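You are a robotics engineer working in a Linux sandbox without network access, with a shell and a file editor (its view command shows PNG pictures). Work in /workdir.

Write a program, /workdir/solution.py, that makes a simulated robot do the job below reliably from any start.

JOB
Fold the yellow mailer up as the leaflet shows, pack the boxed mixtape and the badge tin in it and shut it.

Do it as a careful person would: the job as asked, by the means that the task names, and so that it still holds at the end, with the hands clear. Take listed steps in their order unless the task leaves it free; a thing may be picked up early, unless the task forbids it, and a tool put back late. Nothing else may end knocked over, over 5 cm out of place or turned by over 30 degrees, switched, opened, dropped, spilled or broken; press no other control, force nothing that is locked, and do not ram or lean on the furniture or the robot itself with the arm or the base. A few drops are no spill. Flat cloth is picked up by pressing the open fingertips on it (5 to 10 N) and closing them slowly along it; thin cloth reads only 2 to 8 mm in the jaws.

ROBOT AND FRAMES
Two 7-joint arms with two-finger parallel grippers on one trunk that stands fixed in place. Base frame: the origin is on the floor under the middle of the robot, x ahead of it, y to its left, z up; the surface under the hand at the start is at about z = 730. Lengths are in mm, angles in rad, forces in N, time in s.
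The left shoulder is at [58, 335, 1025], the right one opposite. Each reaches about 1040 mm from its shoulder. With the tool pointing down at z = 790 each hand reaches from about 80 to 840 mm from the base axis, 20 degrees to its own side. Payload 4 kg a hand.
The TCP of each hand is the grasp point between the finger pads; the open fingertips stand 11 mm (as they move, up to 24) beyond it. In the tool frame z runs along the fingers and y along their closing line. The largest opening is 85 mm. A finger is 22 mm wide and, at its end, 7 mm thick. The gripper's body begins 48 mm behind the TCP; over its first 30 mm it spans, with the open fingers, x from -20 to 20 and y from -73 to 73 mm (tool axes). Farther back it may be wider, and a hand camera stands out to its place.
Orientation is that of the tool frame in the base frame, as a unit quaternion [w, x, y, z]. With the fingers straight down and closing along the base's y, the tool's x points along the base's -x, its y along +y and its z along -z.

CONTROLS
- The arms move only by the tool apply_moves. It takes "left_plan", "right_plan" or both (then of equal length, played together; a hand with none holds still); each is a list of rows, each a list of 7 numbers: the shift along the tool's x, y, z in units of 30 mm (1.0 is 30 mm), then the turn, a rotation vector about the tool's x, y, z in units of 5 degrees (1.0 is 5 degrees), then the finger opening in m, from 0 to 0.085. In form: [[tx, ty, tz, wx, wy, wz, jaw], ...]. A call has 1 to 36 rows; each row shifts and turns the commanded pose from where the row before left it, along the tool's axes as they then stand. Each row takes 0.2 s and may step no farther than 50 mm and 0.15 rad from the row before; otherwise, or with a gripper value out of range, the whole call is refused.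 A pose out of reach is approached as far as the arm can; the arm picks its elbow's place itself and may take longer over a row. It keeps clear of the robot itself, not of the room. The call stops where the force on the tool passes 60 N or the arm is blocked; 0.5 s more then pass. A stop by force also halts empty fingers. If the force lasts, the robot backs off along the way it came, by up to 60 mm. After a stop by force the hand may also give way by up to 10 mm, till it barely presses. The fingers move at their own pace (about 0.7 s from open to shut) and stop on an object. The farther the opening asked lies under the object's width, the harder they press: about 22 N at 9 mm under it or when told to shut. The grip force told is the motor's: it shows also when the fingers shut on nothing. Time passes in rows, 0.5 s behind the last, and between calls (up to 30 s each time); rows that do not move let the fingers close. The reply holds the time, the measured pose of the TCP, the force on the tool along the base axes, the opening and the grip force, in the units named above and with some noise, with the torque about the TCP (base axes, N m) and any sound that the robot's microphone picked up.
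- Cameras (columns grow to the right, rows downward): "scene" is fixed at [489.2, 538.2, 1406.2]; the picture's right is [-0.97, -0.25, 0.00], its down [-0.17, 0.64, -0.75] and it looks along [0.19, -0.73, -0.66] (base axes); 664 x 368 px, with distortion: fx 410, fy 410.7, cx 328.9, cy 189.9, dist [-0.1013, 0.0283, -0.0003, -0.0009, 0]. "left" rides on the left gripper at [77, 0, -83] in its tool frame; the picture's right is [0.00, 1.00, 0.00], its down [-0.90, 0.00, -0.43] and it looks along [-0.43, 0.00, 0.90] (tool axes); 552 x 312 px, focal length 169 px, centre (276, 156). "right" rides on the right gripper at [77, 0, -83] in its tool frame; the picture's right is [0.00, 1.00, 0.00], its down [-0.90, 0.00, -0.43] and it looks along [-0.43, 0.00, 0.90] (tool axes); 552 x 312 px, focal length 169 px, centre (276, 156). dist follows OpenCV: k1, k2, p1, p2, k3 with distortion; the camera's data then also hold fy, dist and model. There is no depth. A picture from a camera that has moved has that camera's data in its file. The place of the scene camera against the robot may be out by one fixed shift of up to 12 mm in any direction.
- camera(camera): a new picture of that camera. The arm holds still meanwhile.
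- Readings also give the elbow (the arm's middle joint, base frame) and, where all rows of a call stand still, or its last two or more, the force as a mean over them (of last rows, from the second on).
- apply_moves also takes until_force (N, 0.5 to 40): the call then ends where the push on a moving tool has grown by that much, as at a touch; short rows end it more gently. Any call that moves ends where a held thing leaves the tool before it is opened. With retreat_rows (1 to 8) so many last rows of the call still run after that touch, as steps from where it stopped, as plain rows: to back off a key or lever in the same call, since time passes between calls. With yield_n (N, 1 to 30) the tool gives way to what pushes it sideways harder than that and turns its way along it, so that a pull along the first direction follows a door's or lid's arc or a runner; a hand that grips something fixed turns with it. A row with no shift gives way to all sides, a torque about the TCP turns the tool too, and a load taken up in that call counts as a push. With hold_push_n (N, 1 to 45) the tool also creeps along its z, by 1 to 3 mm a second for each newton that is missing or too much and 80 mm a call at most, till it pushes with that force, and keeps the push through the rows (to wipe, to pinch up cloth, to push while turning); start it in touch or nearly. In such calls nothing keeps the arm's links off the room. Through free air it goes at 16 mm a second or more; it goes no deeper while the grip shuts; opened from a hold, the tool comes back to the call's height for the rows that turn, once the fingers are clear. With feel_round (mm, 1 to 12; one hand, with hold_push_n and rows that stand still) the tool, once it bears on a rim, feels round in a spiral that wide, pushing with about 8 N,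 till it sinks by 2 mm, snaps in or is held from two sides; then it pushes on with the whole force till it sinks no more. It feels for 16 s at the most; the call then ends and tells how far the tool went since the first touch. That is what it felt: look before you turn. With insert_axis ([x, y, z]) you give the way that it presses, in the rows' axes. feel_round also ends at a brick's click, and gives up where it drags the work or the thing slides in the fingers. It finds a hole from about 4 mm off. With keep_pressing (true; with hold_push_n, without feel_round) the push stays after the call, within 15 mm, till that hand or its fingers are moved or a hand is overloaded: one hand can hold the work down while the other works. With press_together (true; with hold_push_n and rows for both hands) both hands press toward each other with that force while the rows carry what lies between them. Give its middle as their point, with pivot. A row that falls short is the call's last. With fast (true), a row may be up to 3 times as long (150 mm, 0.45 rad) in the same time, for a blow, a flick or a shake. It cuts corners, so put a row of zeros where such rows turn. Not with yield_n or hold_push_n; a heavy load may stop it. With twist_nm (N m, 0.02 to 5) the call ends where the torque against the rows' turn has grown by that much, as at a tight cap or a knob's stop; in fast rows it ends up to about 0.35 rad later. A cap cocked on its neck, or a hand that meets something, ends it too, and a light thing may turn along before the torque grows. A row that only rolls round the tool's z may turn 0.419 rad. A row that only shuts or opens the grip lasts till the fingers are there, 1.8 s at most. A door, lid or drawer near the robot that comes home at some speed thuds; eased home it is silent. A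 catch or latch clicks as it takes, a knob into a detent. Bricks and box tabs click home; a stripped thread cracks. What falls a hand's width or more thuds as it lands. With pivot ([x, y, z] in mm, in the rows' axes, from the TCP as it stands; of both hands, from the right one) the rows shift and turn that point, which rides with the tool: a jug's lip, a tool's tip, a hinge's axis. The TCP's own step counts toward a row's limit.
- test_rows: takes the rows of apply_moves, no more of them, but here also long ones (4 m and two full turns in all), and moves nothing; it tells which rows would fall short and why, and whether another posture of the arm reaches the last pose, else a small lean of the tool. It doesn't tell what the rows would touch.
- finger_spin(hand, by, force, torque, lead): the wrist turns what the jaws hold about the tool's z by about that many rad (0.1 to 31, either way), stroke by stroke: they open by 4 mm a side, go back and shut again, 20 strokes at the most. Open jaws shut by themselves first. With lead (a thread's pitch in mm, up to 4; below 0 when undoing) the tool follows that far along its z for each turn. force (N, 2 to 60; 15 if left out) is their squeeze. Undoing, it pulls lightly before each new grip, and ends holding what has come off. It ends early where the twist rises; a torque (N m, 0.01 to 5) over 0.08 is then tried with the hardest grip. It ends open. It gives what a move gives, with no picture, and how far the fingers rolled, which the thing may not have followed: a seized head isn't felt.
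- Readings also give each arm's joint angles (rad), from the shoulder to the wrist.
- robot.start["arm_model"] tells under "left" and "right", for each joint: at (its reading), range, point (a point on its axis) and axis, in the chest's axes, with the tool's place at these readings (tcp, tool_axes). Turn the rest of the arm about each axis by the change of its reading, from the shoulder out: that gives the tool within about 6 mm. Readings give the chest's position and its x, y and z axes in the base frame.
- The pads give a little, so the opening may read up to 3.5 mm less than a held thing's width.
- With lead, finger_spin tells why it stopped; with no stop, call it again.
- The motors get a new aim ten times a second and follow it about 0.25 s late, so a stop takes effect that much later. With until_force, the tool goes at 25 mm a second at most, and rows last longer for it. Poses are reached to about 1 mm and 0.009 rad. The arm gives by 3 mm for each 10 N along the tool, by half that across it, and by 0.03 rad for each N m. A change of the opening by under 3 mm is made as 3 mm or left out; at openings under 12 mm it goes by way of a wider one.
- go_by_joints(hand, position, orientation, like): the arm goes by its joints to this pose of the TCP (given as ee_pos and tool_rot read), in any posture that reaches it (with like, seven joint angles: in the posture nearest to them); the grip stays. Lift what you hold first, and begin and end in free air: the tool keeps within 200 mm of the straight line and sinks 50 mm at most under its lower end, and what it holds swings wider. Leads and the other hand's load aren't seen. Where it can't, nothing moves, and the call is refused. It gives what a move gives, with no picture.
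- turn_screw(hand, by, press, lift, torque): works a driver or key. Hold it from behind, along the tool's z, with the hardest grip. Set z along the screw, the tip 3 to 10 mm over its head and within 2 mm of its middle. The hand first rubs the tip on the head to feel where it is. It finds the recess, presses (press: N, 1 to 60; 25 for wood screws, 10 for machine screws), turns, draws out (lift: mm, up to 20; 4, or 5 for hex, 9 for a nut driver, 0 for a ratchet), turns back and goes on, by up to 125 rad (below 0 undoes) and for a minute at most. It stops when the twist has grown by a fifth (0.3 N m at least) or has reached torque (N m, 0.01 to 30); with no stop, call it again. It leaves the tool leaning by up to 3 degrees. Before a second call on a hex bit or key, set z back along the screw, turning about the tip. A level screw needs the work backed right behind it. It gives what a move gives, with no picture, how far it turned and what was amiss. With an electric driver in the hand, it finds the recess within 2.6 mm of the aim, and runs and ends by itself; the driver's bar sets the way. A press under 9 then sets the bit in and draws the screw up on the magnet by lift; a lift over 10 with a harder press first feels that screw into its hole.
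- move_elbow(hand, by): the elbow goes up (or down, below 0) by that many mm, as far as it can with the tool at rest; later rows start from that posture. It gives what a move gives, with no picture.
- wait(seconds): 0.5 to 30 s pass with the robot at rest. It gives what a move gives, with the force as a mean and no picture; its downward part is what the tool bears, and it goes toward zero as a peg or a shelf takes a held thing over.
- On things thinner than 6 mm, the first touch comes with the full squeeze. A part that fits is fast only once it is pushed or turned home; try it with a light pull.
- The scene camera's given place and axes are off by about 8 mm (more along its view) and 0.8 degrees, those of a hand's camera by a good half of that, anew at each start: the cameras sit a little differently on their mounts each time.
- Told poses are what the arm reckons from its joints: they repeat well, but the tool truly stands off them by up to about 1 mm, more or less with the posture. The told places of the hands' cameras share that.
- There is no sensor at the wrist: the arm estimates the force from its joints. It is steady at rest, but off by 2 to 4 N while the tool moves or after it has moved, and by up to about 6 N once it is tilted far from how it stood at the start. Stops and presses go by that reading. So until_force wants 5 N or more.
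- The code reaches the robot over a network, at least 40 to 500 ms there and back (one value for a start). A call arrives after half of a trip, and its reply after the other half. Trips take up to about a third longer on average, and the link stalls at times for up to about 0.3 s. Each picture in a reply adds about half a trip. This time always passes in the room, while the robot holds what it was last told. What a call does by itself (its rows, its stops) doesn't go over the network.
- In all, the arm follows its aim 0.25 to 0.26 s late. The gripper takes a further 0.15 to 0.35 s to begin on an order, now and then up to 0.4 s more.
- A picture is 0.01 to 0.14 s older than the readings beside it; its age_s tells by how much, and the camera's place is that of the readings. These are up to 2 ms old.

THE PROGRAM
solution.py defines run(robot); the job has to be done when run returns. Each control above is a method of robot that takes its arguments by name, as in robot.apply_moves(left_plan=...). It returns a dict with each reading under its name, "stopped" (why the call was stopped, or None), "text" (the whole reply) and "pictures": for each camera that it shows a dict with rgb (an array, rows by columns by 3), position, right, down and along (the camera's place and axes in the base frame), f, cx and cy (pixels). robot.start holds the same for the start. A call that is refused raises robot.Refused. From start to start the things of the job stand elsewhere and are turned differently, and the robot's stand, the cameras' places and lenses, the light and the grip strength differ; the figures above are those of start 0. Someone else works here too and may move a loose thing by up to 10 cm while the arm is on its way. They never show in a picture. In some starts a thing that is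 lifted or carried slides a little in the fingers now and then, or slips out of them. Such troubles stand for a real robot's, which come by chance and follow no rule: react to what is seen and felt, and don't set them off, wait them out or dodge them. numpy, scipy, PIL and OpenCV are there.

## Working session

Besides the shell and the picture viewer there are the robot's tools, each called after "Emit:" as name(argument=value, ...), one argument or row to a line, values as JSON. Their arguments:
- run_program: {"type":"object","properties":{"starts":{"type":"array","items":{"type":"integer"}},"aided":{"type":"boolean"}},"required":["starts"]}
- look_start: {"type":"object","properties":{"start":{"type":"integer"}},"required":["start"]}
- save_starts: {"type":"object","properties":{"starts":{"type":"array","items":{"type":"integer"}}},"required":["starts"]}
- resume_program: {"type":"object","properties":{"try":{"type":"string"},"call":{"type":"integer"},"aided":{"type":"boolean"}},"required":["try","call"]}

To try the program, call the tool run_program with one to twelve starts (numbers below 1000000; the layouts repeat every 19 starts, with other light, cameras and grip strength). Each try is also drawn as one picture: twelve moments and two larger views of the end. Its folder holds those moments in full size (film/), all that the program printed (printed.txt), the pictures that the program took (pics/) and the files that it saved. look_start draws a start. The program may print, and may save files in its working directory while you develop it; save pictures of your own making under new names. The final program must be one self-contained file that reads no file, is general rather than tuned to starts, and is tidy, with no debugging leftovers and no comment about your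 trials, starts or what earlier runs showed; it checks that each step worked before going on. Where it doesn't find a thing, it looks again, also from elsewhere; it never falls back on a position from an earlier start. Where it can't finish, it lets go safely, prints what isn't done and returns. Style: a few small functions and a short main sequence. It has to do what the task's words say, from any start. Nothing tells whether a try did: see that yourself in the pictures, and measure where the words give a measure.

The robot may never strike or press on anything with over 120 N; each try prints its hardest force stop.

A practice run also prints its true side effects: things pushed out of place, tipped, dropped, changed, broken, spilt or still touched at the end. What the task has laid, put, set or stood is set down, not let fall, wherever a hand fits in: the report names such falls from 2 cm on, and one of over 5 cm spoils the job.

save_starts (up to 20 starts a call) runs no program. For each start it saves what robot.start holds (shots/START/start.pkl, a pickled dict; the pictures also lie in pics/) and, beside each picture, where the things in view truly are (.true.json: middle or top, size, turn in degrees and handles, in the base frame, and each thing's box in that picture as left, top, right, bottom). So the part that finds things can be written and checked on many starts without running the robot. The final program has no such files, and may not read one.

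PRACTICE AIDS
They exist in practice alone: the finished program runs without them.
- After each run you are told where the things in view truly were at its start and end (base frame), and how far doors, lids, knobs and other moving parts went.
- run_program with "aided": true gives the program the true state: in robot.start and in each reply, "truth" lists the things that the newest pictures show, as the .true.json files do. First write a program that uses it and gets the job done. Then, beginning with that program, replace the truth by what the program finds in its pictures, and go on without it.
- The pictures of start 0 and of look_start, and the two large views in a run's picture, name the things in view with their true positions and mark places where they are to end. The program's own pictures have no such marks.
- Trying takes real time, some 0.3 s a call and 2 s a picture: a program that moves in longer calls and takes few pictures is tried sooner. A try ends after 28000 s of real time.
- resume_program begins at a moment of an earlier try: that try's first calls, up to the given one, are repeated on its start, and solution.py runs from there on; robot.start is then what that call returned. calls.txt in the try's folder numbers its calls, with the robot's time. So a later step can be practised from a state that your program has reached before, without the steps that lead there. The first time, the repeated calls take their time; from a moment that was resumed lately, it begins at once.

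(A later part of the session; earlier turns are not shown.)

```bash
cd /workdir && ls && wc -l src/*.py && cat src/pack.py src/main.py
```

```text
ag.py
col.py
e1.py
e2.py
e3.py
ea.py
edge.py
es.py
fake.py
final_a.py
geo.py
kin.py
lg.sh
lib.py
log.txt
mk.sh
mont.png
mont.py
pics
pk.sh
pkd.py
rect.py
reg.py
rs.py
runs
shots
sm.py
solution.py
src
src_048
src_053
src_055
src_065
src_old
start0
strip.py
sub.py
t1.py
t10.py
t11.py
t12.py
t13.py
t14.py
t15.py
t16.py
t17.py
t18.py
t2.py
t3.py
t4.py
t5.py
t6.py
t7.py
t8.py
t9.py
v
vc.py
vc2.py
vc3.py
ve.py
ve2.py
vf.py
vg.py
vg2.py
vk.py
vm.py
vm2.py
vm3.py
vo.py
vq.py
vq2.py
vr.py
vt.py
vx.py
vz.py
vz2.py
yw.py
   68 src/dev.py
  316 src/fold.py
   70 src/look.py
   33 src/main.py
  107 src/model.py
  196 src/motion.py
  164 src/pack.py
  245 src/vision.py
 1199 total


# ---------------------------------------------------------------- the things to pack

def within_reach(side, goal):
    wrist = goal[0] - 309 * goal[1][:, 2]
    return np.linalg.norm(wrist - (58, 335 * side, 1025)) < 705


def approach(arms, thing, hover, heights):
    """Come down toward a thing, looking at it from each height. False if it is no longer as and where it was."""
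    side = thing.side
    for height in heights:
        arms.travel({side: [hover(height)]})
        seen = measure_thing([arms.view(side)], type(thing), thing)
        if not seen or seen.standing != thing.standing or np.linalg.norm(seen.origin - thing.origin) > 12:
            return False
        thing.move_to(*seen.pose[:2], thing.yaw + (seen.yaw - thing.yaw + 90) % 180 - 90)
    return True


def close_on(arms, side, grip, width, lift):
    """Go to the grip with open fingers, shut them and lift. False if they meet something or hold nothing."""
    if arms.move({side: [grip(85)]}, step=5, until_force=8):
        arms.move({side: [grip(85)] + [grip(0)] * 5})
        arms.loaded.add(side)
        if abs(arms.width(side) - width) < 5 and carry(arms, side, [arms.shifted(side, lift * UP)]):
            return True
    let_go(arms, side)
    return False


def carry(arms, side, path, step=30.0):
    """Move with a thing in the hand. False if it has slipped out."""
    width = arms.width(side)
    if not arms.move({side: path}, step=step, carrying=True) or arms.width(side) < width - 8:
        arms.loaded.discard(side)
    return side in arms.loaded


def let_go(arms, side):
    arms.move({side: [arms.shifted(side, 0, 85)] * 2})
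    arms.loaded.discard(side)


def lay_down(arms, tape, spot):
    """Take the upright mixtape by its faces, lean it far over at this spot and let it sink flat with one finger."""
    def leaning(place, tilt, jaw, lift=0.0, back=0.0):
        x, z = polar(8.5, tilt) + polar(44 + back, 90 + tilt)
        return *place.tip((x - 8.5, 0, z + lift), aim(ahead=tilt, spin=90), 17)[:2], jaw
    tilt = next((t for t in range(0, 40, 3) if within_reach(1, leaning(tape, t, 0))), 39)
    arms.travel({1: [leaning(tape, tilt, 85, back=130)]})
    if (approach(arms, tape, lambda back: leaning(tape, tilt, 85, back=back), (90, 42))
            and close_on(arms, 1, lambda jaw: leaning(tape, tilt, jaw), 17, 18)):
        foot = Place(*spot.pose + (42, 0, 0))
        if carry(arms, 1, [leaning(foot, 20, 0, 18), leaning(foot, 58, 0, 10)]):
            arms.move({1: [leaning(foot, 58, 0)]}, step=5, carrying=True, until_force=6)
            arms.move({1: [leaning(foot, 58, 36)] * 3 + [leaning(foot, 58, 36, -2, 45)]}, step=10)
            arms.loaded.discard(1)
            arms.travel({1: [leaning(foot, 58, 85, 40, 60), spot.tip((0, 0, 120), inward(1, 0), 85)]})
            tape.move_to(*spot.pose)
        else:
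            let_go(arms, 1)


def drag(arms, thing, spot):
    """Press the shut fingertips on a lying thing and draw it over the table to this spot."""
    side, way = thing.side, thing.origin - spot.origin
    axes = inward(side, 35, np.clip(np.degrees(np.arctan2(way[0], -side * way[1])), 0, 90))

    def over(place, height, back=0.0, jaw=0.0):
        return Place(*place.origin[:2]).tip((thing.size[2] + height) * UP - back * axes[:, 2], axes, jaw, FAR)
    if approach(arms, thing, lambda back: over(thing, 10, back, 85), (120, 45)):
        arms.travel({side: [over(thing, 10, 45)] * 3 + [over(thing, 10)]})
        if not arms.move({side: [over(thing, -12)]}, step=5, until_force=5):
            arms.move({side: [over(thing, -4), over(spot, -4)]}, step=15)
            thing.move_to(*spot.origin[:2], thing.yaw)
        arms.travel({side: [arms.shifted(side, 40 * UP)]})


def flat_grip(thing, jaw, height=0.0):
    """The goal that holds a lying thing across its width, by the upper part of its edges."""
    return *thing.tip((0, 0, thing.size[2] - 10 + height), inward(thing.side, 0), thing.size[0])[:2], jaw


def can_grip(box, thing):
    """Whether a lying thing is within reach, and far enough from the mailer for the hand and its camera."""
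    x, y, _ = box.local(thing.origin)
    return within_reach(thing.side, flat_grip(thing, 0, 30)) and (x > 155 or thing.side * y > 240)


def take_flat(arms, thing):
    if thing.yaw > 60:
        thing.move_to(*thing.pose - (0, 0, 180))
    return (approach(arms, thing, lambda height: flat_grip(thing, 85, height), (90, 24))
            and close_on(arms, thing.side, lambda jaw: flat_grip(thing, jaw), thing.size[0], 15))


def set_aside(arms, thing, spot):
    """See to it that a thing lies flat and out of the way of the folding. Gives it as it then lies."""
    for _ in range(7):
        if thing.standing:
            lay_down(arms, thing, spot)
        elif thing.side * thing.origin[1] - thing.size[1] / 2 > blend(thing.origin[0], 620, 660, 240, 185):
            return thing
        else:
            drag(arms, thing, spot)
        thing = find(arms, type(thing), thing)
    raise Trouble(f'could not set the {thing.name} aside')


def put_in(arms, box, thing):
    """Lower what the hand holds into the mailer, leaning it clear of the lid, and let go just over the floor."""
    side, width, (lowered, left) = thing.side, thing.size[0], thing.berth

    def holding(rise, y=lowered, ahead=0.0):
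        x, z = polar(rise, 99)
        return *box.tip((4 + x + ahead, y, 22 + z), aim(ahead=9, spin=90 * side), width)[:2], 0
    ahead = min(box.local(thing.origin)[0], 150)
    path = [holding(5, 300 * side, ahead), holding(5, 300 * side), holding(55, 230 * side), holding(55), holding(35)]
    if carry(arms, side, path):
        arms.move({side: [holding(-4)]}, step=5, carrying=True, until_force=8)
        arms.move({side: [arms.shifted(side, (left - lowered) * box.axes[:, 1])]}, step=5, carrying=True)
    arms.move({side: [arms.shifted(side, 0, width + 6)] * 4})
    arms.loaded.discard(side)
    arms.rise(side, 130)


def inside(box, thing):
    return np.all(np.abs(box.local(thing.origin)[:2]) < (52, 100))


def packed(arms, box, kind):
    """Whether the thing is seen lying in the mailer."""
    inspect(arms, box, [kind.side])
    expected = kind(*box.world((4, kind.berth[1], 0))[:2], box.yaw, on=CARD)
    for x in (-160, -80):
        arms.travel({kind.side: [box.tip((x, kind.side * 160, 205), inward(kind.side, 35))]})
        thing = measure_thing([arms.view(kind.side)], kind, expected, CARD)
        if thing and inside(box, thing):
            return not thing.standing
    return False


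def pack(arms, box, thing, spot):
    """One hand holds the tray while the other sets the thing in it."""
    side, kind = thing.side, type(thing)
    hold_wall(arms, box, -side)
    inspect(arms, box, [side])
    for _ in range(8):
        thing = find(arms, kind, thing)
        if inside(box, thing):
            break
        if thing.standing:
            lay_down(arms, thing, spot)
        elif not can_grip(box, thing):
            drag(arms, thing, spot)
        elif take_flat(arms, thing):
            put_in(arms, box, thing)
            if packed(arms, box, kind):
                leave_wall(arms, box, -side)
                inspect(arms, box, HAND)
                return
    raise Trouble(f'could not pack the {kind.name}')


# ---------------------------------------------------------------- the job

def stand_clear(arms):
    """Set down what a hand still holds, open both hands and take them up and away."""
    for side in HAND:
        try:
            if side in arms.loaded:
                arms.move({side: [arms.shifted(side, -100 * UP)]}, step=5, until_force=8)
            arms.move({side: [arms.shifted(side, 0, min(arms.width(side) + 10, 85))] * 2})
            arms.rise(side, 230)
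            arms.travel({side: [Place(520, 280 * side).tip((0, 0, 260), inward(side, 20), 85)]})
        except Trouble as trouble:
            print(f'The {HAND[side]} hand could not withdraw: {trouble}')


def run(robot):
    arms = Arms(robot)
    left_to_do = ['fold the mailer', 'pack the mixtape', 'pack the badge tin', 'shut the mailer']
    try:
        box, edge, views = survey(arms)
        spots = {kind: Place(edge.origin[0] + 185, 380 * kind.side) for kind in (Mixtape, Tin)}
        things = [set_aside(arms, measure_thing(views, kind) or find(arms, kind), spots[kind]) for kind in spots]
        fold_tray(arms, box, edge)
        left_to_do.pop(0)
        for thing in things:
            pack(arms, box, thing, spots[type(thing)])
            left_to_do.pop(0)
        shut(arms, box)
    except Trouble as trouble:
        print(f'Stopped: {trouble}. Not done: {", ".join(left_to_do)}.')
    stand_clear(arms)
```

```bash
cd /workdir && cat src/motion.py src/model.py
```

```text
import re

import cv2
import numpy as np
from scipy.spatial.transform import Rotation

HAND = {1: 'left', -1: 'right'}      # a side is +1 (left) or -1 (right) throughout
UP = np.array([0.0, 0.0, 1.0])
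TABLE = 730.0


class Trouble(Exception):
    """A step that could not be done."""


def attempt(step, *arguments, times=3):
    """Repeat a step, which tells whether it worked, till it has."""
    if not any(step(*arguments) for _ in range(times)):
        raise Trouble('could not ' + step.__name__.replace('_', ' '))


# ---------------------------------------------------------------- poses

def turn(axis, degrees):
    axis = np.asarray(axis, float)
    return Rotation.from_rotvec(axis / np.linalg.norm(axis) * np.radians(degrees)).as_matrix()


def aim(ahead=0.0, left=0.0, spin=0.0):
    """Tool axes: fingers down, spun about the vertical, then leant to point ahead and to the left."""
    return turn([1, 0, 0], left) @ turn([0, 1, 0], -ahead) @ turn(UP, spin) @ np.diag([-1.0, 1.0, -1.0])


def pointing(tilt, heading, spin=0.0):
    """Tool axes: fingers down and spun about the vertical, then tilted to point toward this heading."""
    return turn([*polar(1.0, heading - 90), 0.0], tilt) @ aim(spin=spin)


def inward(side, tilt, ahead=0.0):
    """Tool axes that point from this side toward the middle (and so many degrees ahead), the camera on top."""
    return pointing(tilt, -side * (90 - ahead), side * (90 + ahead))


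def blend(value, start, end, first, last):
    """Goes from first to last as value goes from start to end."""
    return first + (last - first) * float(np.clip((value - start) / (end - start), 0, 1))


def polar(radius, degrees):
    return radius * np.array([np.cos(np.radians(degrees)), np.sin(np.radians(degrees))])


def finger_reach(jaw):
    """How far the fingertips stand beyond the TCP at this opening."""
    return np.sqrt(57.5 ** 2 - (jaw / 2 - 5.5) ** 2) - 33.0


def row(start, end):
    """The row of apply_moves that leads from one goal (TCP position, tool axes, opening) to the next."""
    shift, spin = (end[0] - start[0]) @ start[1], Rotation.from_matrix(start[1].T @ end[1]).as_rotvec()
    return [float(v) for v in (*shift / 30, *np.degrees(spin) / 5, end[2] / 1000)]


class Place:
    """A frame lying on the table: x ahead, y to the left, z up from the table top."""

    def __init__(self, x, y, yaw=0.0):
        self.move_to(x, y, yaw)

    def move_to(self, x, y, yaw):
        self.pose = np.array([x, y, yaw], float)
        self.origin, self.yaw, self.axes = np.array([x, y, TABLE]), yaw, turn(UP, yaw)

    def lies_at(self, pose, within):
        return np.all(np.abs(self.pose - pose) < within)

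    def world(self, points):
        return np.asarray(points, float) @ self.axes.T + self.origin

    def local(self, points):
        return (np.asarray(points, float) - self.origin) @ self.axes

    def tip(self, point, axes, jaw=0.0, offset=(0.0, 0.0)):
        """The goal that puts the middle of the fingertips (or a spot beside it) at this point."""
        axes = self.axes @ axes
        return self.world(point) - axes @ [*offset, finger_reach(jaw)], axes, jaw

    def touch(self, point, normal, axes):
        """The goal that sets the shut fingertips' nearest corner on a face with this outward normal."""
        return self.tip(point, axes, 0.0, -np.clip(4 * np.asarray(normal) @ axes[:, :2], -1, 1) * (11, 7))


# ---------------------------------------------------------------- arms

class Arms:
    """Moves the hands through goals (TCP position, tool axes, opening in mm) in the base frame."""

    def __init__(self, robot):
        self.robot, self.state = robot, dict(robot.start)
        self.goal = {s: (*self.pose(s), min(self.width(s), 85.0)) for s in HAND}
        self.mounts = {s: np.zeros(6) for s in HAND}
        self.loaded, self.clicks = set(), 0

    def pose(self, side):
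        w, x, y, z = self.state[HAND[side] + '_tool_rot']
        return np.array(self.state[HAND[side] + '_ee_pos'], float), Rotation.from_quat([x, y, z, w]).as_matrix()

    def width(self, side):
        return max(float(self.state[HAND[side] + '_grip_width']), 0.0)

    def tips(self, side):
        position, axes = self.pose(side)
        return position + axes[:, 2] * finger_reach(self.width(side))

    def settle(self, side):
        """Take the measured pose for the commanded one."""
        self.goal[side] = (*self.pose(side), self.goal[side][2])

    def shifted(self, side, by, jaw=None):
        position, axes, now = self.goal[side]
        return position + by, axes, now if jaw is None else jaw

    def call(self, control, **options):
        try:
            reply = getattr(self.robot, control)(**options)
        except self.robot.Refused as refusal:
            raise Trouble(str(refusal)) from None
        self.state.update(reply)
        self.clicks += str(reply.get('heard')).count('click')
        return reply

    def steps(self, paths, step):
        """Cut paths ({side: goals}, played together) into a list of {side: goal}, each one row from the last."""
        steps = [{s: self.goal[s] for s in paths}]
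        for i in range(max(map(len, paths.values()))):
            legs = {}
            for s, path in paths.items():
                (p, axes, _), (q, to_axes, jaw) = steps[-1][s], path[min(i, len(path) - 1)]
                legs[s] = p, axes, q - p, Rotation.from_matrix(axes.T @ to_axes).as_rotvec(), jaw
            n = int(np.ceil(max(max(np.linalg.norm(d) / step, np.linalg.norm(w) / 0.145, 0.5)
                                for _, _, d, w, _ in legs.values())))
            steps += [{s: (p + d * k / n, axes @ Rotation.from_rotvec(w * k / n).as_matrix(), jaw)
                       for s, (p, axes, d, w, jaw) in legs.items()} for k in range(1, n + 1)]
        return steps[1:]

    def move(self, paths, step=48.0, carrying=False, **options):
        """Play paths together. False if ended by a touch that was asked for, or by losing what is carried."""
        steps = self.steps(paths, step)
        while steps:
            part, plans = steps[:36], {}
            for s in paths:
                goals = [self.goal[s]] + [each[s] for each in part]
                plans[HAND[s] + '_plan'] = [row(a, b) for a, b in zip(goals, goals[1:])]
            reply = self.call('apply_moves', **plans, **options)
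            why = reply['stopped'] or ''.join(f'{k}: {v}' for k, v in reply.items() if 'as far as the arm can' in k)
            if not why:
                self.goal.update(part[-1])
                steps = steps[36:]
                continue
            done = min(int((re.findall(r'row (\d+)', why) or [1])[0]), len(part))
            self.goal.update(part[done - 1])
            for s in HAND:
                self.settle(s)
            if 'left the tool' in why and not carrying:      # only a flap that sprang out of the fingers
                rest = steps[done:]
                steps = self.steps({s: [each[s] for each in rest] for s in paths}, step) if rest else []
            elif 'left the tool' in why or 'as much as was asked' in why:
                return False
            else:
                raise Trouble(why)
        return True

    def travel(self, paths):
        """A move that ends in free air, where the commanded pose can be squared with the measured one."""
        self.move(paths)
        for s in paths:
            if np.linalg.norm(self.pose(s)[0] - self.goal[s][0]) > 2.0:
                self.settle(s)

    def press(self, side, newtons):
        """Come down on what lies just under the hand, and stay pressed on it."""
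        if self.move({side: [self.shifted(side, -22 * UP)]}, step=5, until_force=6):
            raise Trouble('nothing under the hand to hold')
        down = [float(v) for v in -self.goal[side][1][2]]
        self.move({side: [self.goal[side]] * 5}, hold_push_n=newtons, keep_pressing=True, insert_axis=down)
        self.settle(side)

    def rise(self, side, height):
        """Draw the hand back along its fingers till it is this high over the table."""
        position, axes, _ = self.goal[side]
        way = UP if axes[2, 2] > -0.8 else axes[:, 2] / axes[2, 2]
        if position[2] < TABLE + height:
            self.travel({side: [self.shifted(side, way * (TABLE + height - position[2]))]})

    def view(self, side):
        return View(self.call('camera', camera=HAND[side])['pictures'][HAND[side]], self.mounts[side])


# ---------------------------------------------------------------- the mailer

def mirrored(half):
    return half + [(x, -y) for x, y in half[::-1]]


def mailer_panels():
    """Name: (parent, a point on the crease, the way out from the crease, outline), all as the blank lies flat.

    The blank's frame has its origin in the middle of the floor, x toward the lid and y to the left."""
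    corner = [(226 + 20 * np.sin(a), 67 + 20 * np.cos(a)) for a in np.radians([0, 22, 45, 68, 90])]
    ear = [(55.5, 100), (55.5, 147), (83.5, 147), (98, 122), (100, 100)]
    wing = [(104, 92), (107, 103), (115, 114), (128, 123), (147, 130.5), (183, 130.5), (197, 92)]
    panels = {
        'floor': (None, (0, 0), (1, 0), mirrored([(-52.5, 103.2), (52.5, 103.2)])),
        'front': ('floor', (-52.5, 0), (-1, 0), mirrored([(-101.5, 100), (-52.5, 100)])),
        'back': ('floor', (52.5, 0), (1, 0), mirrored([(52.5, 100), (101.5, 100)])),
        'lid': ('back', (101.5, 0), (1, 0), mirrored([(101.5, 92), (204.5, 92)])),
        'tuck': ('lid', (204.5, 0), (1, 0), mirrored([(204.5, 87)] + corner)),
    }
    for s in HAND:
        def strip(near, far, half):
            return [(-half, near), (-half, far), (half, far), (half, near)]
        for name, parent, crease, outline in (
                ('outer', 'floor', 103.2, strip(103.2, 152.3, 52.5)),
                ('top', ('outer', s), 152.3, strip(152.3, 159.2, 50)),
                ('inner', ('top', s), 159.2, strip(159.2, 205.5, 49)),
                ('front ear', 'front', 100, [(-x, y) for x, y in ear]),
                ('back ear', 'back', 100, ear),
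                ('wing', 'lid', 92, wing)):
            panels[name, s] = (parent, (0, s * crease), (0, s), [(x, s * y) for x, y in outline])
    return panels


PANELS = mailer_panels()
CARD = 3.0


def panel_frames(folds):
    """For each panel, the turn and shift that take it from the flat blank to where these folds (degrees) put it."""
    frames = {None: (np.eye(3), np.zeros(3))}
    for name, (parent, crease, out, _) in PANELS.items():
        axes, shift = frames[parent]
        fold, pivot = turn([out[1], -out[0], 0], folds.get(name, 0.0)), np.array([*crease, CARD / 2])
        frames[name] = axes @ fold, shift + axes @ (pivot - fold @ pivot)
    return frames


def block(outline, low, high):
    """The faces of a prism, top and bottom first, each with its corners running anticlockwise from outside."""
    outline = list(outline)[::1 if cv2.contourArea(np.float32(outline), oriented=True) > 0 else -1]
    faces = [[(*p, high) for p in outline], [(*p, low) for p in outline[::-1]]]
    faces += [[(*p, low), (*q, low), (*q, high), (*p, high)] for p, q in zip(outline, outline[1:] + outline[:1])]
    return [np.array(face, float) for face in faces]


def rectangle(x, y):
    return [(x / 2, -y / 2), (x / 2, y / 2), (-x / 2, y / 2), (-x / 2, -y / 2)]


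class Mailer(Place):
    """Where the mailer's floor lies, and how far its panels are folded."""
    cards = {name: block(panel[3], 0.4, CARD - 0.4)[:2] for name, panel in PANELS.items()}   # cut edges are not yellow

    def __init__(self, x, y, yaw=0.0, folds=()):
        super().__init__(x, y, yaw)
        self.folds = dict(folds)

    def faces(self):
        return [self.world(face @ axes.T + shift)
                for name, (axes, shift) in panel_frames(self.folds).items() for face in self.cards.get(name, ())]


class Mixtape(Place):
    """Its length lies along y. It stands on a long edge or lies flat, on the table or on something this high."""
    name, colour, side, size = 'mixtape', 'pink', 1, (69.0, 109.0, 17.0)
    berth = 28, 28      # along the mailer's y: where it is lowered, and where it is left
    postures = [(yaw, standing) for yaw in range(-90, 90, 10) for standing in (False, True)]

    def __init__(self, x, y, yaw=0.0, standing=False, on=0.0):
        super().__init__(x, y, (yaw + 90) % 180 - 90)
        self.standing, self.on = standing, on

    def faces(self):
        across, length, high = self.size[::-1] if self.standing else self.size
        return [self.world(face) for face in block(rectangle(across, length), self.on, self.on + high)[::2]]


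class Tin(Place):
    name, colour, side, size = 'badge tin', 'blue', -1, (50.0, 50.0, 21.0)
    berth = -61, -53
    postures = [(0, False)]

    def __init__(self, x, y, yaw=0.0, standing=False, on=0.0):
        super().__init__(x, y)
        self.standing, self.on = False, on

    def faces(self):
        """Only its lid looks blue."""
        return [self.world([(*polar(self.size[0] / 2, a), self.on + self.size[2] - 3) for a in range(0, 360, 24)])]


def finger_pads(position, axes, jaw):
    pad = block(rectangle(22, 7), finger_reach(jaw) - 33, finger_reach(jaw))
    return [position + (face + (0, s * (jaw / 2 + 3.5), 0)) @ axes.T for s in HAND for face in pad]
```

```bash
cd /workdir && cat src/fold.py src/look.py
```

```text
# ---------------------------------------------------------------- folding

FAR, NEAR = (-11, 0), (11, 0)      # the fingertips' corners far from and near to the hand's camera
EARS = ('front ear', 'back ear')
OVERHANGING, STANDING = 27, 70     # from the table's edge to the floor's middle, while folding and afterwards


def slide_blank(arms, box, goal):
    """Cage the flat blank by two corners between an ear and a side flap, and slide it to this place."""
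    def pulled(side):
        return 1 if (box.world((0, side * 154, 0)) - goal.world((0, side * 154, 0))) @ box.axes[:, 0] > -1 else -1

    def corner(place, side, gap, height):
        end = pulled(side)
        return place.tip((end * (52.5 + gap), side * (159 + gap), height),
                         aim(ahead=10 * (end > 0), spin=90 * side), 0, (0, 7 * side * end))
    arms.travel({s: [corner(box, s, 7, 110), corner(box, s, 7, 10)] for s in HAND})
    seen = measure_mailer([arms.view(s) for s in HAND], box, {})
    if seen and seen.lies_at(box.pose, 6):
        arms.move({s: [corner(box, s, 7, -1), corner(box, s, 0, -1)] for s in HAND}, step=10)
        between = [Place(*box.pose + k * (goal.pose - box.pose)) for k in (0.25, 0.5, 0.75, 1)]
        arms.move({s: [corner(place, s, 0, -1.5) for place in between] for s in HAND}, step=14)
        arms.travel({s: [corner(goal, s, 5, 1), corner(goal, s, 5, 30)] for s in HAND})
        box.move_to(*goal.pose)
    inspect(arms, box, HAND)
    return ready(box, goal)


def ready(box, goal):
    return box.lies_at(goal.pose, (3.5, 15, 2.5))


def fold_back_wall(arms, box, goal):
    """Rock the blank on the table's edge to get a finger under the lid, then sweep the lid over."""
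    if not ready(box, goal):
        arms.rise(-1, 100)
        attempt(slide_blank, arms, box, goal, times=4)
    rock, hold, under = aim(ahead=45), aim(ahead=70), inward(1, 62)
    arms.travel({-1: [box.tip((-90, 40, 70), rock, 0, NEAR), box.tip((-90, 40, 10), rock, 0, NEAR)],
                 1: [box.tip((155, 150, 70), under), box.tip((155, 150, 12), under)]})
    arms.move({-1: [box.tip((-88, 40, -16), rock, 0, NEAR)]}, step=10)
    arms.move({1: [box.tip((155, 102, 12), under)]})
    arms.travel({-1: [box.tip((-90, 40, 20), rock, 0, NEAR), box.tip((-4, 55, 16), hold, 0, NEAR)]})
    arms.press(-1, 28)

    def behind(angle):
        x, z = polar(blend(angle, 90, 140, 105, 75), angle) + polar(14, angle - 90)
        return box.tip((52.5 + x, blend(angle, 15, 50, 102, 75), z),
                       inward(1, blend(angle, 15, 50, 62, 80), blend(angle, 40, 90, 0, -15)))
    arms.move({1: [behind(a) for a in range(20, 161, 10)]})
    arms.call('wait', seconds=4)
    arms.travel({1: [behind(a) for a in range(135, 59, -15)] + [box.tip((130, 175, 100), inward(1, 70)),
                                                                box.tip((0, 190, 200), inward(1, 45))]})
    return inspect(arms, box, [1], {'back': 86})


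def fold_front_wall(arms, box):
    """Come under the overhanging front wall and fold it far over."""
    hold, under = aim(left=-45, ahead=9), aim(ahead=50)
    arms.travel({1: [box.tip((-15, 190, 130), hold)]})
    arms.travel({-1: [arms.shifted(-1, 25 * UP), box.tip((-110, -20, 40), under, 0, FAR)]})
    arms.travel({1: [box.tip((-5, 52, 70), hold), box.tip((16, 52, 16), hold)],
                 -1: [box.tip((-110, -20, 0), under, 0, FAR), box.tip((-110, -20, -20), under, 0, FAR)]})
    arms.press(1, 32)

    def outside(angle):
        x, z = polar(blend(angle, 40, 90, 36, 42), 180 - angle) + polar(1.5, 270 - angle)
        return box.tip((x - 52.5, -20, z + 1.5), aim(ahead=blend(angle, 80, 155, 50, 15)), 0, FAR)
    arms.move({-1: [box.tip((-84, -20, -20), under, 0, FAR)] + [outside(a) for a in range(5, 171, 15)]})
    arms.call('wait', seconds=4)
    arms.travel({-1: [outside(a) for a in range(135, 59, -25)] + [box.tip((-90, -60, 90), aim(ahead=30))]})
    box.folds.update({(ear, s): -20 for ear in EARS for s in HAND})
    return inspect(arms, box, [-1], {'front': 88})


def fold_ears(arms, box, side):
    """Sweep each ear of this side round its corner till it nearly lies on its wall. The tray must not move by it."""
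    before = box.pose
    for end in (-1, 1):
        axes = aim(left=-32 * side, ahead=8 + 12 * end)

        def spot(out, within, height=11):
            return box.tip((end * (54 - within), side * (100 + out), height), axes)
        sweep = [spot(41, 8), spot(28, 22), spot(8, 28), spot(-12, 32), spot(-24, 30), spot(-30, 22)]
        arms.move({side: [spot(72, -42, 30), spot(72, -42), spot(42, -42)] + sweep + [sweep[-1]] * 11})
        arms.travel({side: [spot(-24, 30), spot(-5, 34), spot(25, 38), spot(72, 30, 20)]})
    return inspect(arms, box, [side], {(ear, side): 88 for ear in EARS}) and box.lies_at(before, (3, 3, 1.5))


def hold_floor(arms, box, side):
    axes = aim(left=-12 * side, ahead=14)
    arms.travel({side: [box.tip((0, side * 200, 85), axes), box.tip((0, side * 36, 80), axes),
                        box.tip((8, side * 36, 14), axes)]})
    arms.press(side, 30)


def leave_floor(arms, box, side):
    up = 90 * UP - 8 * box.axes[:, 0]
    arms.travel({side: [arms.shifted(side, up), arms.shifted(side, up + box.axes[:, 1] * side * 170)]})


def straighten_walls(arms, box, side):
    """Push the front wall and the lid upright again."""
    front = [box.tip((x, side * y, z), aim(ahead=15), 0, FAR) for x, y, z in (
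        (-60, 170, 70), (-80, 60, 70), (-75, 60, 38), (-50, 60, 38), (-50, 60, 38), (-70, 60, 38), (-70, 60, 70))]
    arms.move({side: front + [box.tip((-10, side * 200, 80), inward(side, 60))]})
    arms.move({side: [box.tip((x, side * y, 100), inward(side, 80, -12)) for x, y in (
        (110, 170), (110, 100), (90, 80), (54, 80), (54, 80), (85, 80), (90, 170))] + [
        box.tip((0, side * 190, 200), inward(side, 45))]})
    return inspect(arms, box, [side], {'front': 90, 'back': 88})


def short_of(edge, box, side):
    """By how much a side flap overhangs the table's edge less than it should."""
    return edge.local(box.world((0, side * 190, 0)))[0] - OVERHANGING


def draw_flap_out(arms, box, side, edge):
    """If the tray has turned, hook the side flap from behind and draw it over the table's edge again."""
    def behind(x, z):
        return box.tip((x, side * 182, z), inward(side, 45), 0, FAR)
    short = short_of(edge, box, side)
    if short > 7:
        arms.travel({side: [behind(64, 40), behind(64, 8)]})
        arms.move({side: [behind(64, -1)] + [behind(46 - short, -1)] * 2}, step=8)      # the tray springs back a little
        arms.travel({side: [behind(62 - short, 1), behind(62 - short, 40)]})
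        inspect(arms, box, [side])
    return short_of(edge, box, side) <= 7


def raise_side(arms, box, side, edge):
    """Come under the side flap where it overhangs, and stand it up against the ears."""
    attempt(draw_flap_out, arms, box, side, edge)
    clear = min(3 - short_of(edge, box, side), 0)

    def spot(x, y, z, ahead=28):
        return box.tip((x, side * y, z), inward(side, 50, ahead), 0, NEAR)

    def rising(angle):
        y, z = polar(88, angle) + polar(1.5, angle - 90)
        return spot(blend(angle, 18, 45, -36, -16), 103.2 + y, 1.5 + z, blend(angle, 18, 60, 28, 0))
    arms.travel({side: [spot(-30, 226, 60), spot(-48, 222, 22), spot(clear - 48, 220, -10)]})
    arms.move({side: [spot(clear - 42, 190, -10), spot(clear - 40, 189, 22)] + [rising(a) for a in range(18, 91, 12)]})


def double_wall(side):
    return {('outer', side): 90, ('top', side): 93, ('inner', side): 87}


def astride(box, side, height, jaw=0.0):
    """The goal with a finger on either face of a side wall."""
    return box.tip((0, side * 99.5, height), aim(ahead=8), jaw)


def roll_wall(arms, box, side):
    """Roll the inner wall over with one finger, the other staying outside, and pinch the two walls."""
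    jaw = 50

    def rolling(angle):
        y, z = polar(blend(angle, 180, 230, 38, 35), angle) + polar(2, angle - 90)
        return box.tip((0, side * (blend(angle, 120, 250, 103.2, 96.2) + y), 50.5 + z),
                       aim(left=-side * blend(angle, 135, 225, 42, 0), ahead=8), jaw,
                       (0, -side * (jaw / 2 + blend(angle, 120, 160, 7, 0))))
    arms.move({side: [rolling(a) for a in (85, 85, *range(105, 241, 15))] + [astride(box, side, 14)] * 4})
    for height in (19, 22, 25):      # rising lets jammed tabs slide over the floor
        if arms.width(side) > 12:
            arms.move({side: [astride(box, side, height)] * 3})


def latch_wall(arms, box, side, pinch):
    """Slide a light pinch down the walls, which draws the tabs into their slots, then press on the top."""
    def path(*heights, jaw=0.0):
        return {side: [astride(box, side, height, jaw) for height in heights]}
    arms.move({side: [arms.shifted(side, 0, 22)] * 2})
    if not arms.move(path(30, jaw=22), step=6, until_force=15):
        raise Trouble('the side wall has sprung open')
    arms.move(path(30, 30, 30, 30, 30, 8, 8, jaw=pinch), step=4)
    pinched = 7.5 < arms.width(side) < 12
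    arms.travel(path(8, 8, 8, 64, jaw=24))
    if pinched:
        arms.move(path(62, 62, 62, 48, 42, 36, 36))
        arms.travel(path(62))


def fold_side_wall(arms, box, side, edge):
    arms.clicks = 0
    raise_side(arms, box, side, edge)
    roll_wall(arms, box, side)
    for pinch in (6.5, 8.0, 5.0):
        latch_wall(arms, box, side, pinch)
        if arms.clicks >= 2:
            break
    arms.travel({side: [astride(box, side, 80)]})
    return inspect(arms, box, [side], double_wall(side))


def holds_card(arms, side):
    return 1 < arms.width(side) < 6


def slide_tray(arms, box, goal):
    """Take the upright lid from above and slide the tray to where it stands wholly on the table."""
    def over(place, z, jaw, x=54, y=-10):
        return place.tip((x, y, z), inward(1, 0), jaw)
    arms.travel({1: [over(box, 220, 70, 0, 140), over(box, 220, 70), over(box, 190, 70)]})
    arms.move({1: [over(box, 145, 70)] + [over(box, 136, 0)] * 5})
    if holds_card(arms, 1):
        arms.move({1: [over(goal, 136, 0)]}, step=15)
        box.move_to(*goal.pose)
    arms.travel({1: [over(box, 136, 40)] * 3 + [over(box, 216, 40), over(box, 216, 0, y=190)]})
    inspect(arms, box, HAND)
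    return box.lies_at(goal.pose, (14, 35, 10))


def fold_tray(arms, box, edge):
    """The leaflet's first steps, with the blank overhanging the table's edge so that fingers get under its panels."""
    attempt(fold_back_wall, arms, box, Place(*edge.pose + (OVERHANGING, 0, 0)))
    attempt(fold_front_wall, arms, box, times=2)
    attempt(fold_ears, arms, box, -1)
    attempt(straighten_walls, arms, box, -1)
    attempt(fold_side_wall, arms, box, -1, edge, times=1)
    leave_floor(arms, box, 1)
    hold_floor(arms, box, -1)
    inspect(arms, box, [1])
    attempt(fold_ears, arms, box, 1)
    attempt(fold_side_wall, arms, box, 1, edge, times=1)
    leave_floor(arms, box, -1)
    if not inspect(arms, box, HAND, double_wall(1) | double_wall(-1)):
        raise Trouble('a side wall has sprung open')
    attempt(slide_tray, arms, box, Place(*edge.pose + (STANDING, 0, 0)))


# ---------------------------------------------------------------- shutting

def beside_lid(box, side, x, y, jaw):
    return box.tip((x, side * y, 112), inward(side, 75), jaw)


def come_beside(arms, box, side, x):
    arms.travel({side: [box.tip((0, side * 190, 180), inward(side, 50), 44), beside_lid(box, side, x, 160, 44)]})


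def fold_tuck(arms, box):
    """The right hand holds the lid by its edge while the left bends the tuck flap far over."""
    axes = inward(1, 10)

    def behind(angle, into=0.0):
        normal = polar(1.0, angle)
        x, z = polar(30, 90 + angle) + (1.5 - into) * normal
        return box.touch((53 + x, -40, 153.5 + z), (normal[0], 0, normal[1]), axes)
    come_beside(arms, box, -1, 54)
    arms.move({-1: [beside_lid(box, -1, 54, 76, 44)] + [beside_lid(box, -1, 54, 76, 0)] * 5})
    if holds_card(arms, -1):
        arms.travel({1: [box.tip((0, 40, 220), axes), box.tip((75, -40, 215), axes), behind(0, -10)]})
        arms.move({1: [behind(a, 1 + a / 40) for a in (*range(0, 141, 20), 140, 140)]}, step=14)
        arms.travel({1: [behind(a) for a in (120, 100, 80, 60)] + [box.tip((30, 0, 205), axes)]})
    arms.travel({-1: [arms.shifted(-1, 0, 30)] * 3 + [beside_lid(box, -1, 54, 170, 44)]})
    return inspect(arms, box, HAND, {'tuck': 70})


def fold_wing(arms, box, side):
    """While the other hand holds the tuck flap, sweep the wing over with one finger and pinch it against the lid."""
    def on_tuck(out, jaw=44):
        x, z = polar(out, 160)
        return box.tip((53 + x, 0, 153.5 + z), aim(ahead=70, spin=-90 * side), jaw)

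    def behind(angle):
        y, x = polar(24, -angle) + polar(4.5, 90 - angle)
        return beside_lid(box, side, 79.5 + x, 92 + y, 44)
    arms.travel({-side: [on_tuck(90), on_tuck(60)]})
    arms.move({-side: [on_tuck(12)] + [on_tuck(12, 0)] * 5})
    if holds_card(arms, -side):
        come_beside(arms, box, side, 100)
        arms.move({side: [behind(a) for a in (-25, *range(0, 141, 20))] + [beside_lid(box, side, 51, 68, 8)] * 6})
        arms.travel({side: [beside_lid(box, side, 48, 70, 30)] * 3 + [beside_lid(box, side, 45, 170, 50)]})
    arms.travel({-side: [arms.shifted(-side, 0, 30)] * 3 + [on_tuck(90)]})
    return inspect(arms, box, HAND, {('wing', side): 92})


def hold_wall(arms, box, side):
    """Lay both fingertips on the top of a side wall, clear of the lid's way."""
    axes = inward(side, 82)
    arms.travel({side: [box.tip((0, side * 160, 85), axes, 50, FAR), box.tip((0, side * 99.5, 62), axes, 50, FAR)]})
    arms.press(side, 36)


def leave_wall(arms, box, side):
    axes = inward(side, 82)
    arms.travel({side: [arms.shifted(side, 45 * UP), box.tip((-20, side * 170, 110), axes, 50, FAR)]})


def shut_lid(arms, box):
    """Bring the lid down, one finger on it and one bending the tuck flap in behind the front wall."""
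    axes, jaw = aim(ahead=15, spin=90), 36

    def front_finger(*points):
        return [box.tip((x, 0, z), axes, jaw, (0, jaw / 2)) for x, z in points]
    hold_wall(arms, box, -1)
    inspect(arms, box, [1])
    arms.travel({1: front_finger((40, 205), (76, 190), (76, 142))})
    arms.move({1: front_finger((31, 136), (3, 120), (-13, 106), (-54, 104), (-54, 104), (-50, 92), (-35, 84),
                               (-35, 84), (-36, 68), (-38, 60))}, step=12)
    arms.move({1: front_finger((-62, 58), (-62, 58), (-64, 41), (-64, 38), (-64, 38))}, step=12)
    down = arms.tips(1)[2] < TABLE + 49
    arms.travel({1: front_finger((-66, 110))})
    leave_wall(arms, box, -1)
    return inspect(arms, box, HAND, {'lid': 90, 'tuck': 90}) and down


def shut(arms, box):
    attempt(fold_tuck, arms, box)
    for side in HAND:
        attempt(fold_wing, arms, box, side)
    attempt(shut_lid, arms, box)


# ---------------------------------------------------------------- looking

POSTURE = [-0.15, 0.5, -0.75, 1.36, 0.33, 1.42, 2.4]      # leaves the wrist room to turn its camera inward


def overview(side, height=0.0):
    return np.array([510, 180 * side, 1050 + height]), aim(ahead=20, spin=10 * side), 0


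def survey(arms):
    """Set the hands' cameras right by the blank and their fingers. Gives the blank, the table's edge and the views."""
    for s in HAND:
        position, axes, _ = overview(s)
        x, y, z, w = Rotation.from_matrix(axes).as_quat().tolist()
        arms.call('go_by_joints', hand=HAND[s], position=position.tolist(), orientation=[w, x, y, z], like=POSTURE)
        arms.settle(s)

    def flat(values):
        return Mailer(*values).faces()
    for height in (0, 40, 80):
        arms.mounts = {s: np.zeros(6) for s in HAND}
        arms.travel({s: [overview(s, height)] for s in HAND})
        views = [arms.view(s) for s in HAND]
        arms.travel({s: [(np.array([650, 290 * s, 980.0 + height]), inward(s, 45), 56)] * 3 for s in HAND})
        views += [arms.view(s) for s in HAND]
        pads = [(view, 'black', lambda _, faces=finger_pads(*arms.pose(s), arms.width(s)): faces)
                for s, view in zip(HAND, views[2:])]
        arms.travel({s: [Place(440, 0).tip((0, 160 * s, 205 + height), inward(s, 35))] for s in HAND})
        views += [arms.view(s) for s in HAND]
        fit(pads, [], [], arms.mounts.values(), reaches=(12, 8, 5))
        blank = [(view, 'yellow', flat) for view in views]
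        pose = search(views[:2], Mailer(650, 0), 240, np.arange(-60, 61, 5))
        pose = fit(blank, pose, [50, 50, 20], reaches=(10, 7, 5))
        pose = fit(blank + pads, pose, [50, 50, 20], arms.mounts.values(), reaches=(7, 5, 3, 3, 2, 2))
        edge = table_edge(views[2:4])
        if edge and min(match([view], 'yellow', flat(pose)) for view in views) > 0.9:
            return Mailer(*pose), edge, views
    raise Trouble('the flat mailer is not to be seen')


def inspect(arms, box, sides, made=()):
    """Look at the mailer from these sides and note where it is. Tells whether the folds just made have held."""
    made = dict(made)
    for x, y, z in ((-160, 160, 205), (-180, 200, 270), (-20, 240, 330)):
        arms.travel({s: [box.tip((x, s * y, z), inward(s, 35))] for s in sides})
        seen = measure_mailer([arms.view(s) for s in sides], box, made)
        if seen:
            box.move_to(*seen.pose)
            box.folds = seen.folds
            return all(seen.folds[name] == angle for name, angle in made.items())
    raise Trouble('the mailer is not to be seen')


def find(arms, kind, near=None):
    """Look for a thing from above the place where it was last seen, then from farther off."""
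    side = kind.side
    lookouts = [Place(600, 330 * side).tip((0, 0, 300), inward(side, 15)), overview(side),
                Place(690, 260 * side).tip((0, 0, 300), inward(side, 35)), overview(side, 100)]
    if near:
        over = Place(min(near.origin[0], 690), side * np.clip(side * near.origin[1], 270, 420))
        lookouts.insert(0, over.tip((0, 0, 220), inward(side, 0), 85))
    arms.rise(side, 210)
    for goal in lookouts:
        arms.travel({side: [goal]})
        thing = measure_thing([arms.view(side)], kind, near)
        if thing:
            return thing
    raise Trouble(f'the {kind.name} is not to be seen')
```

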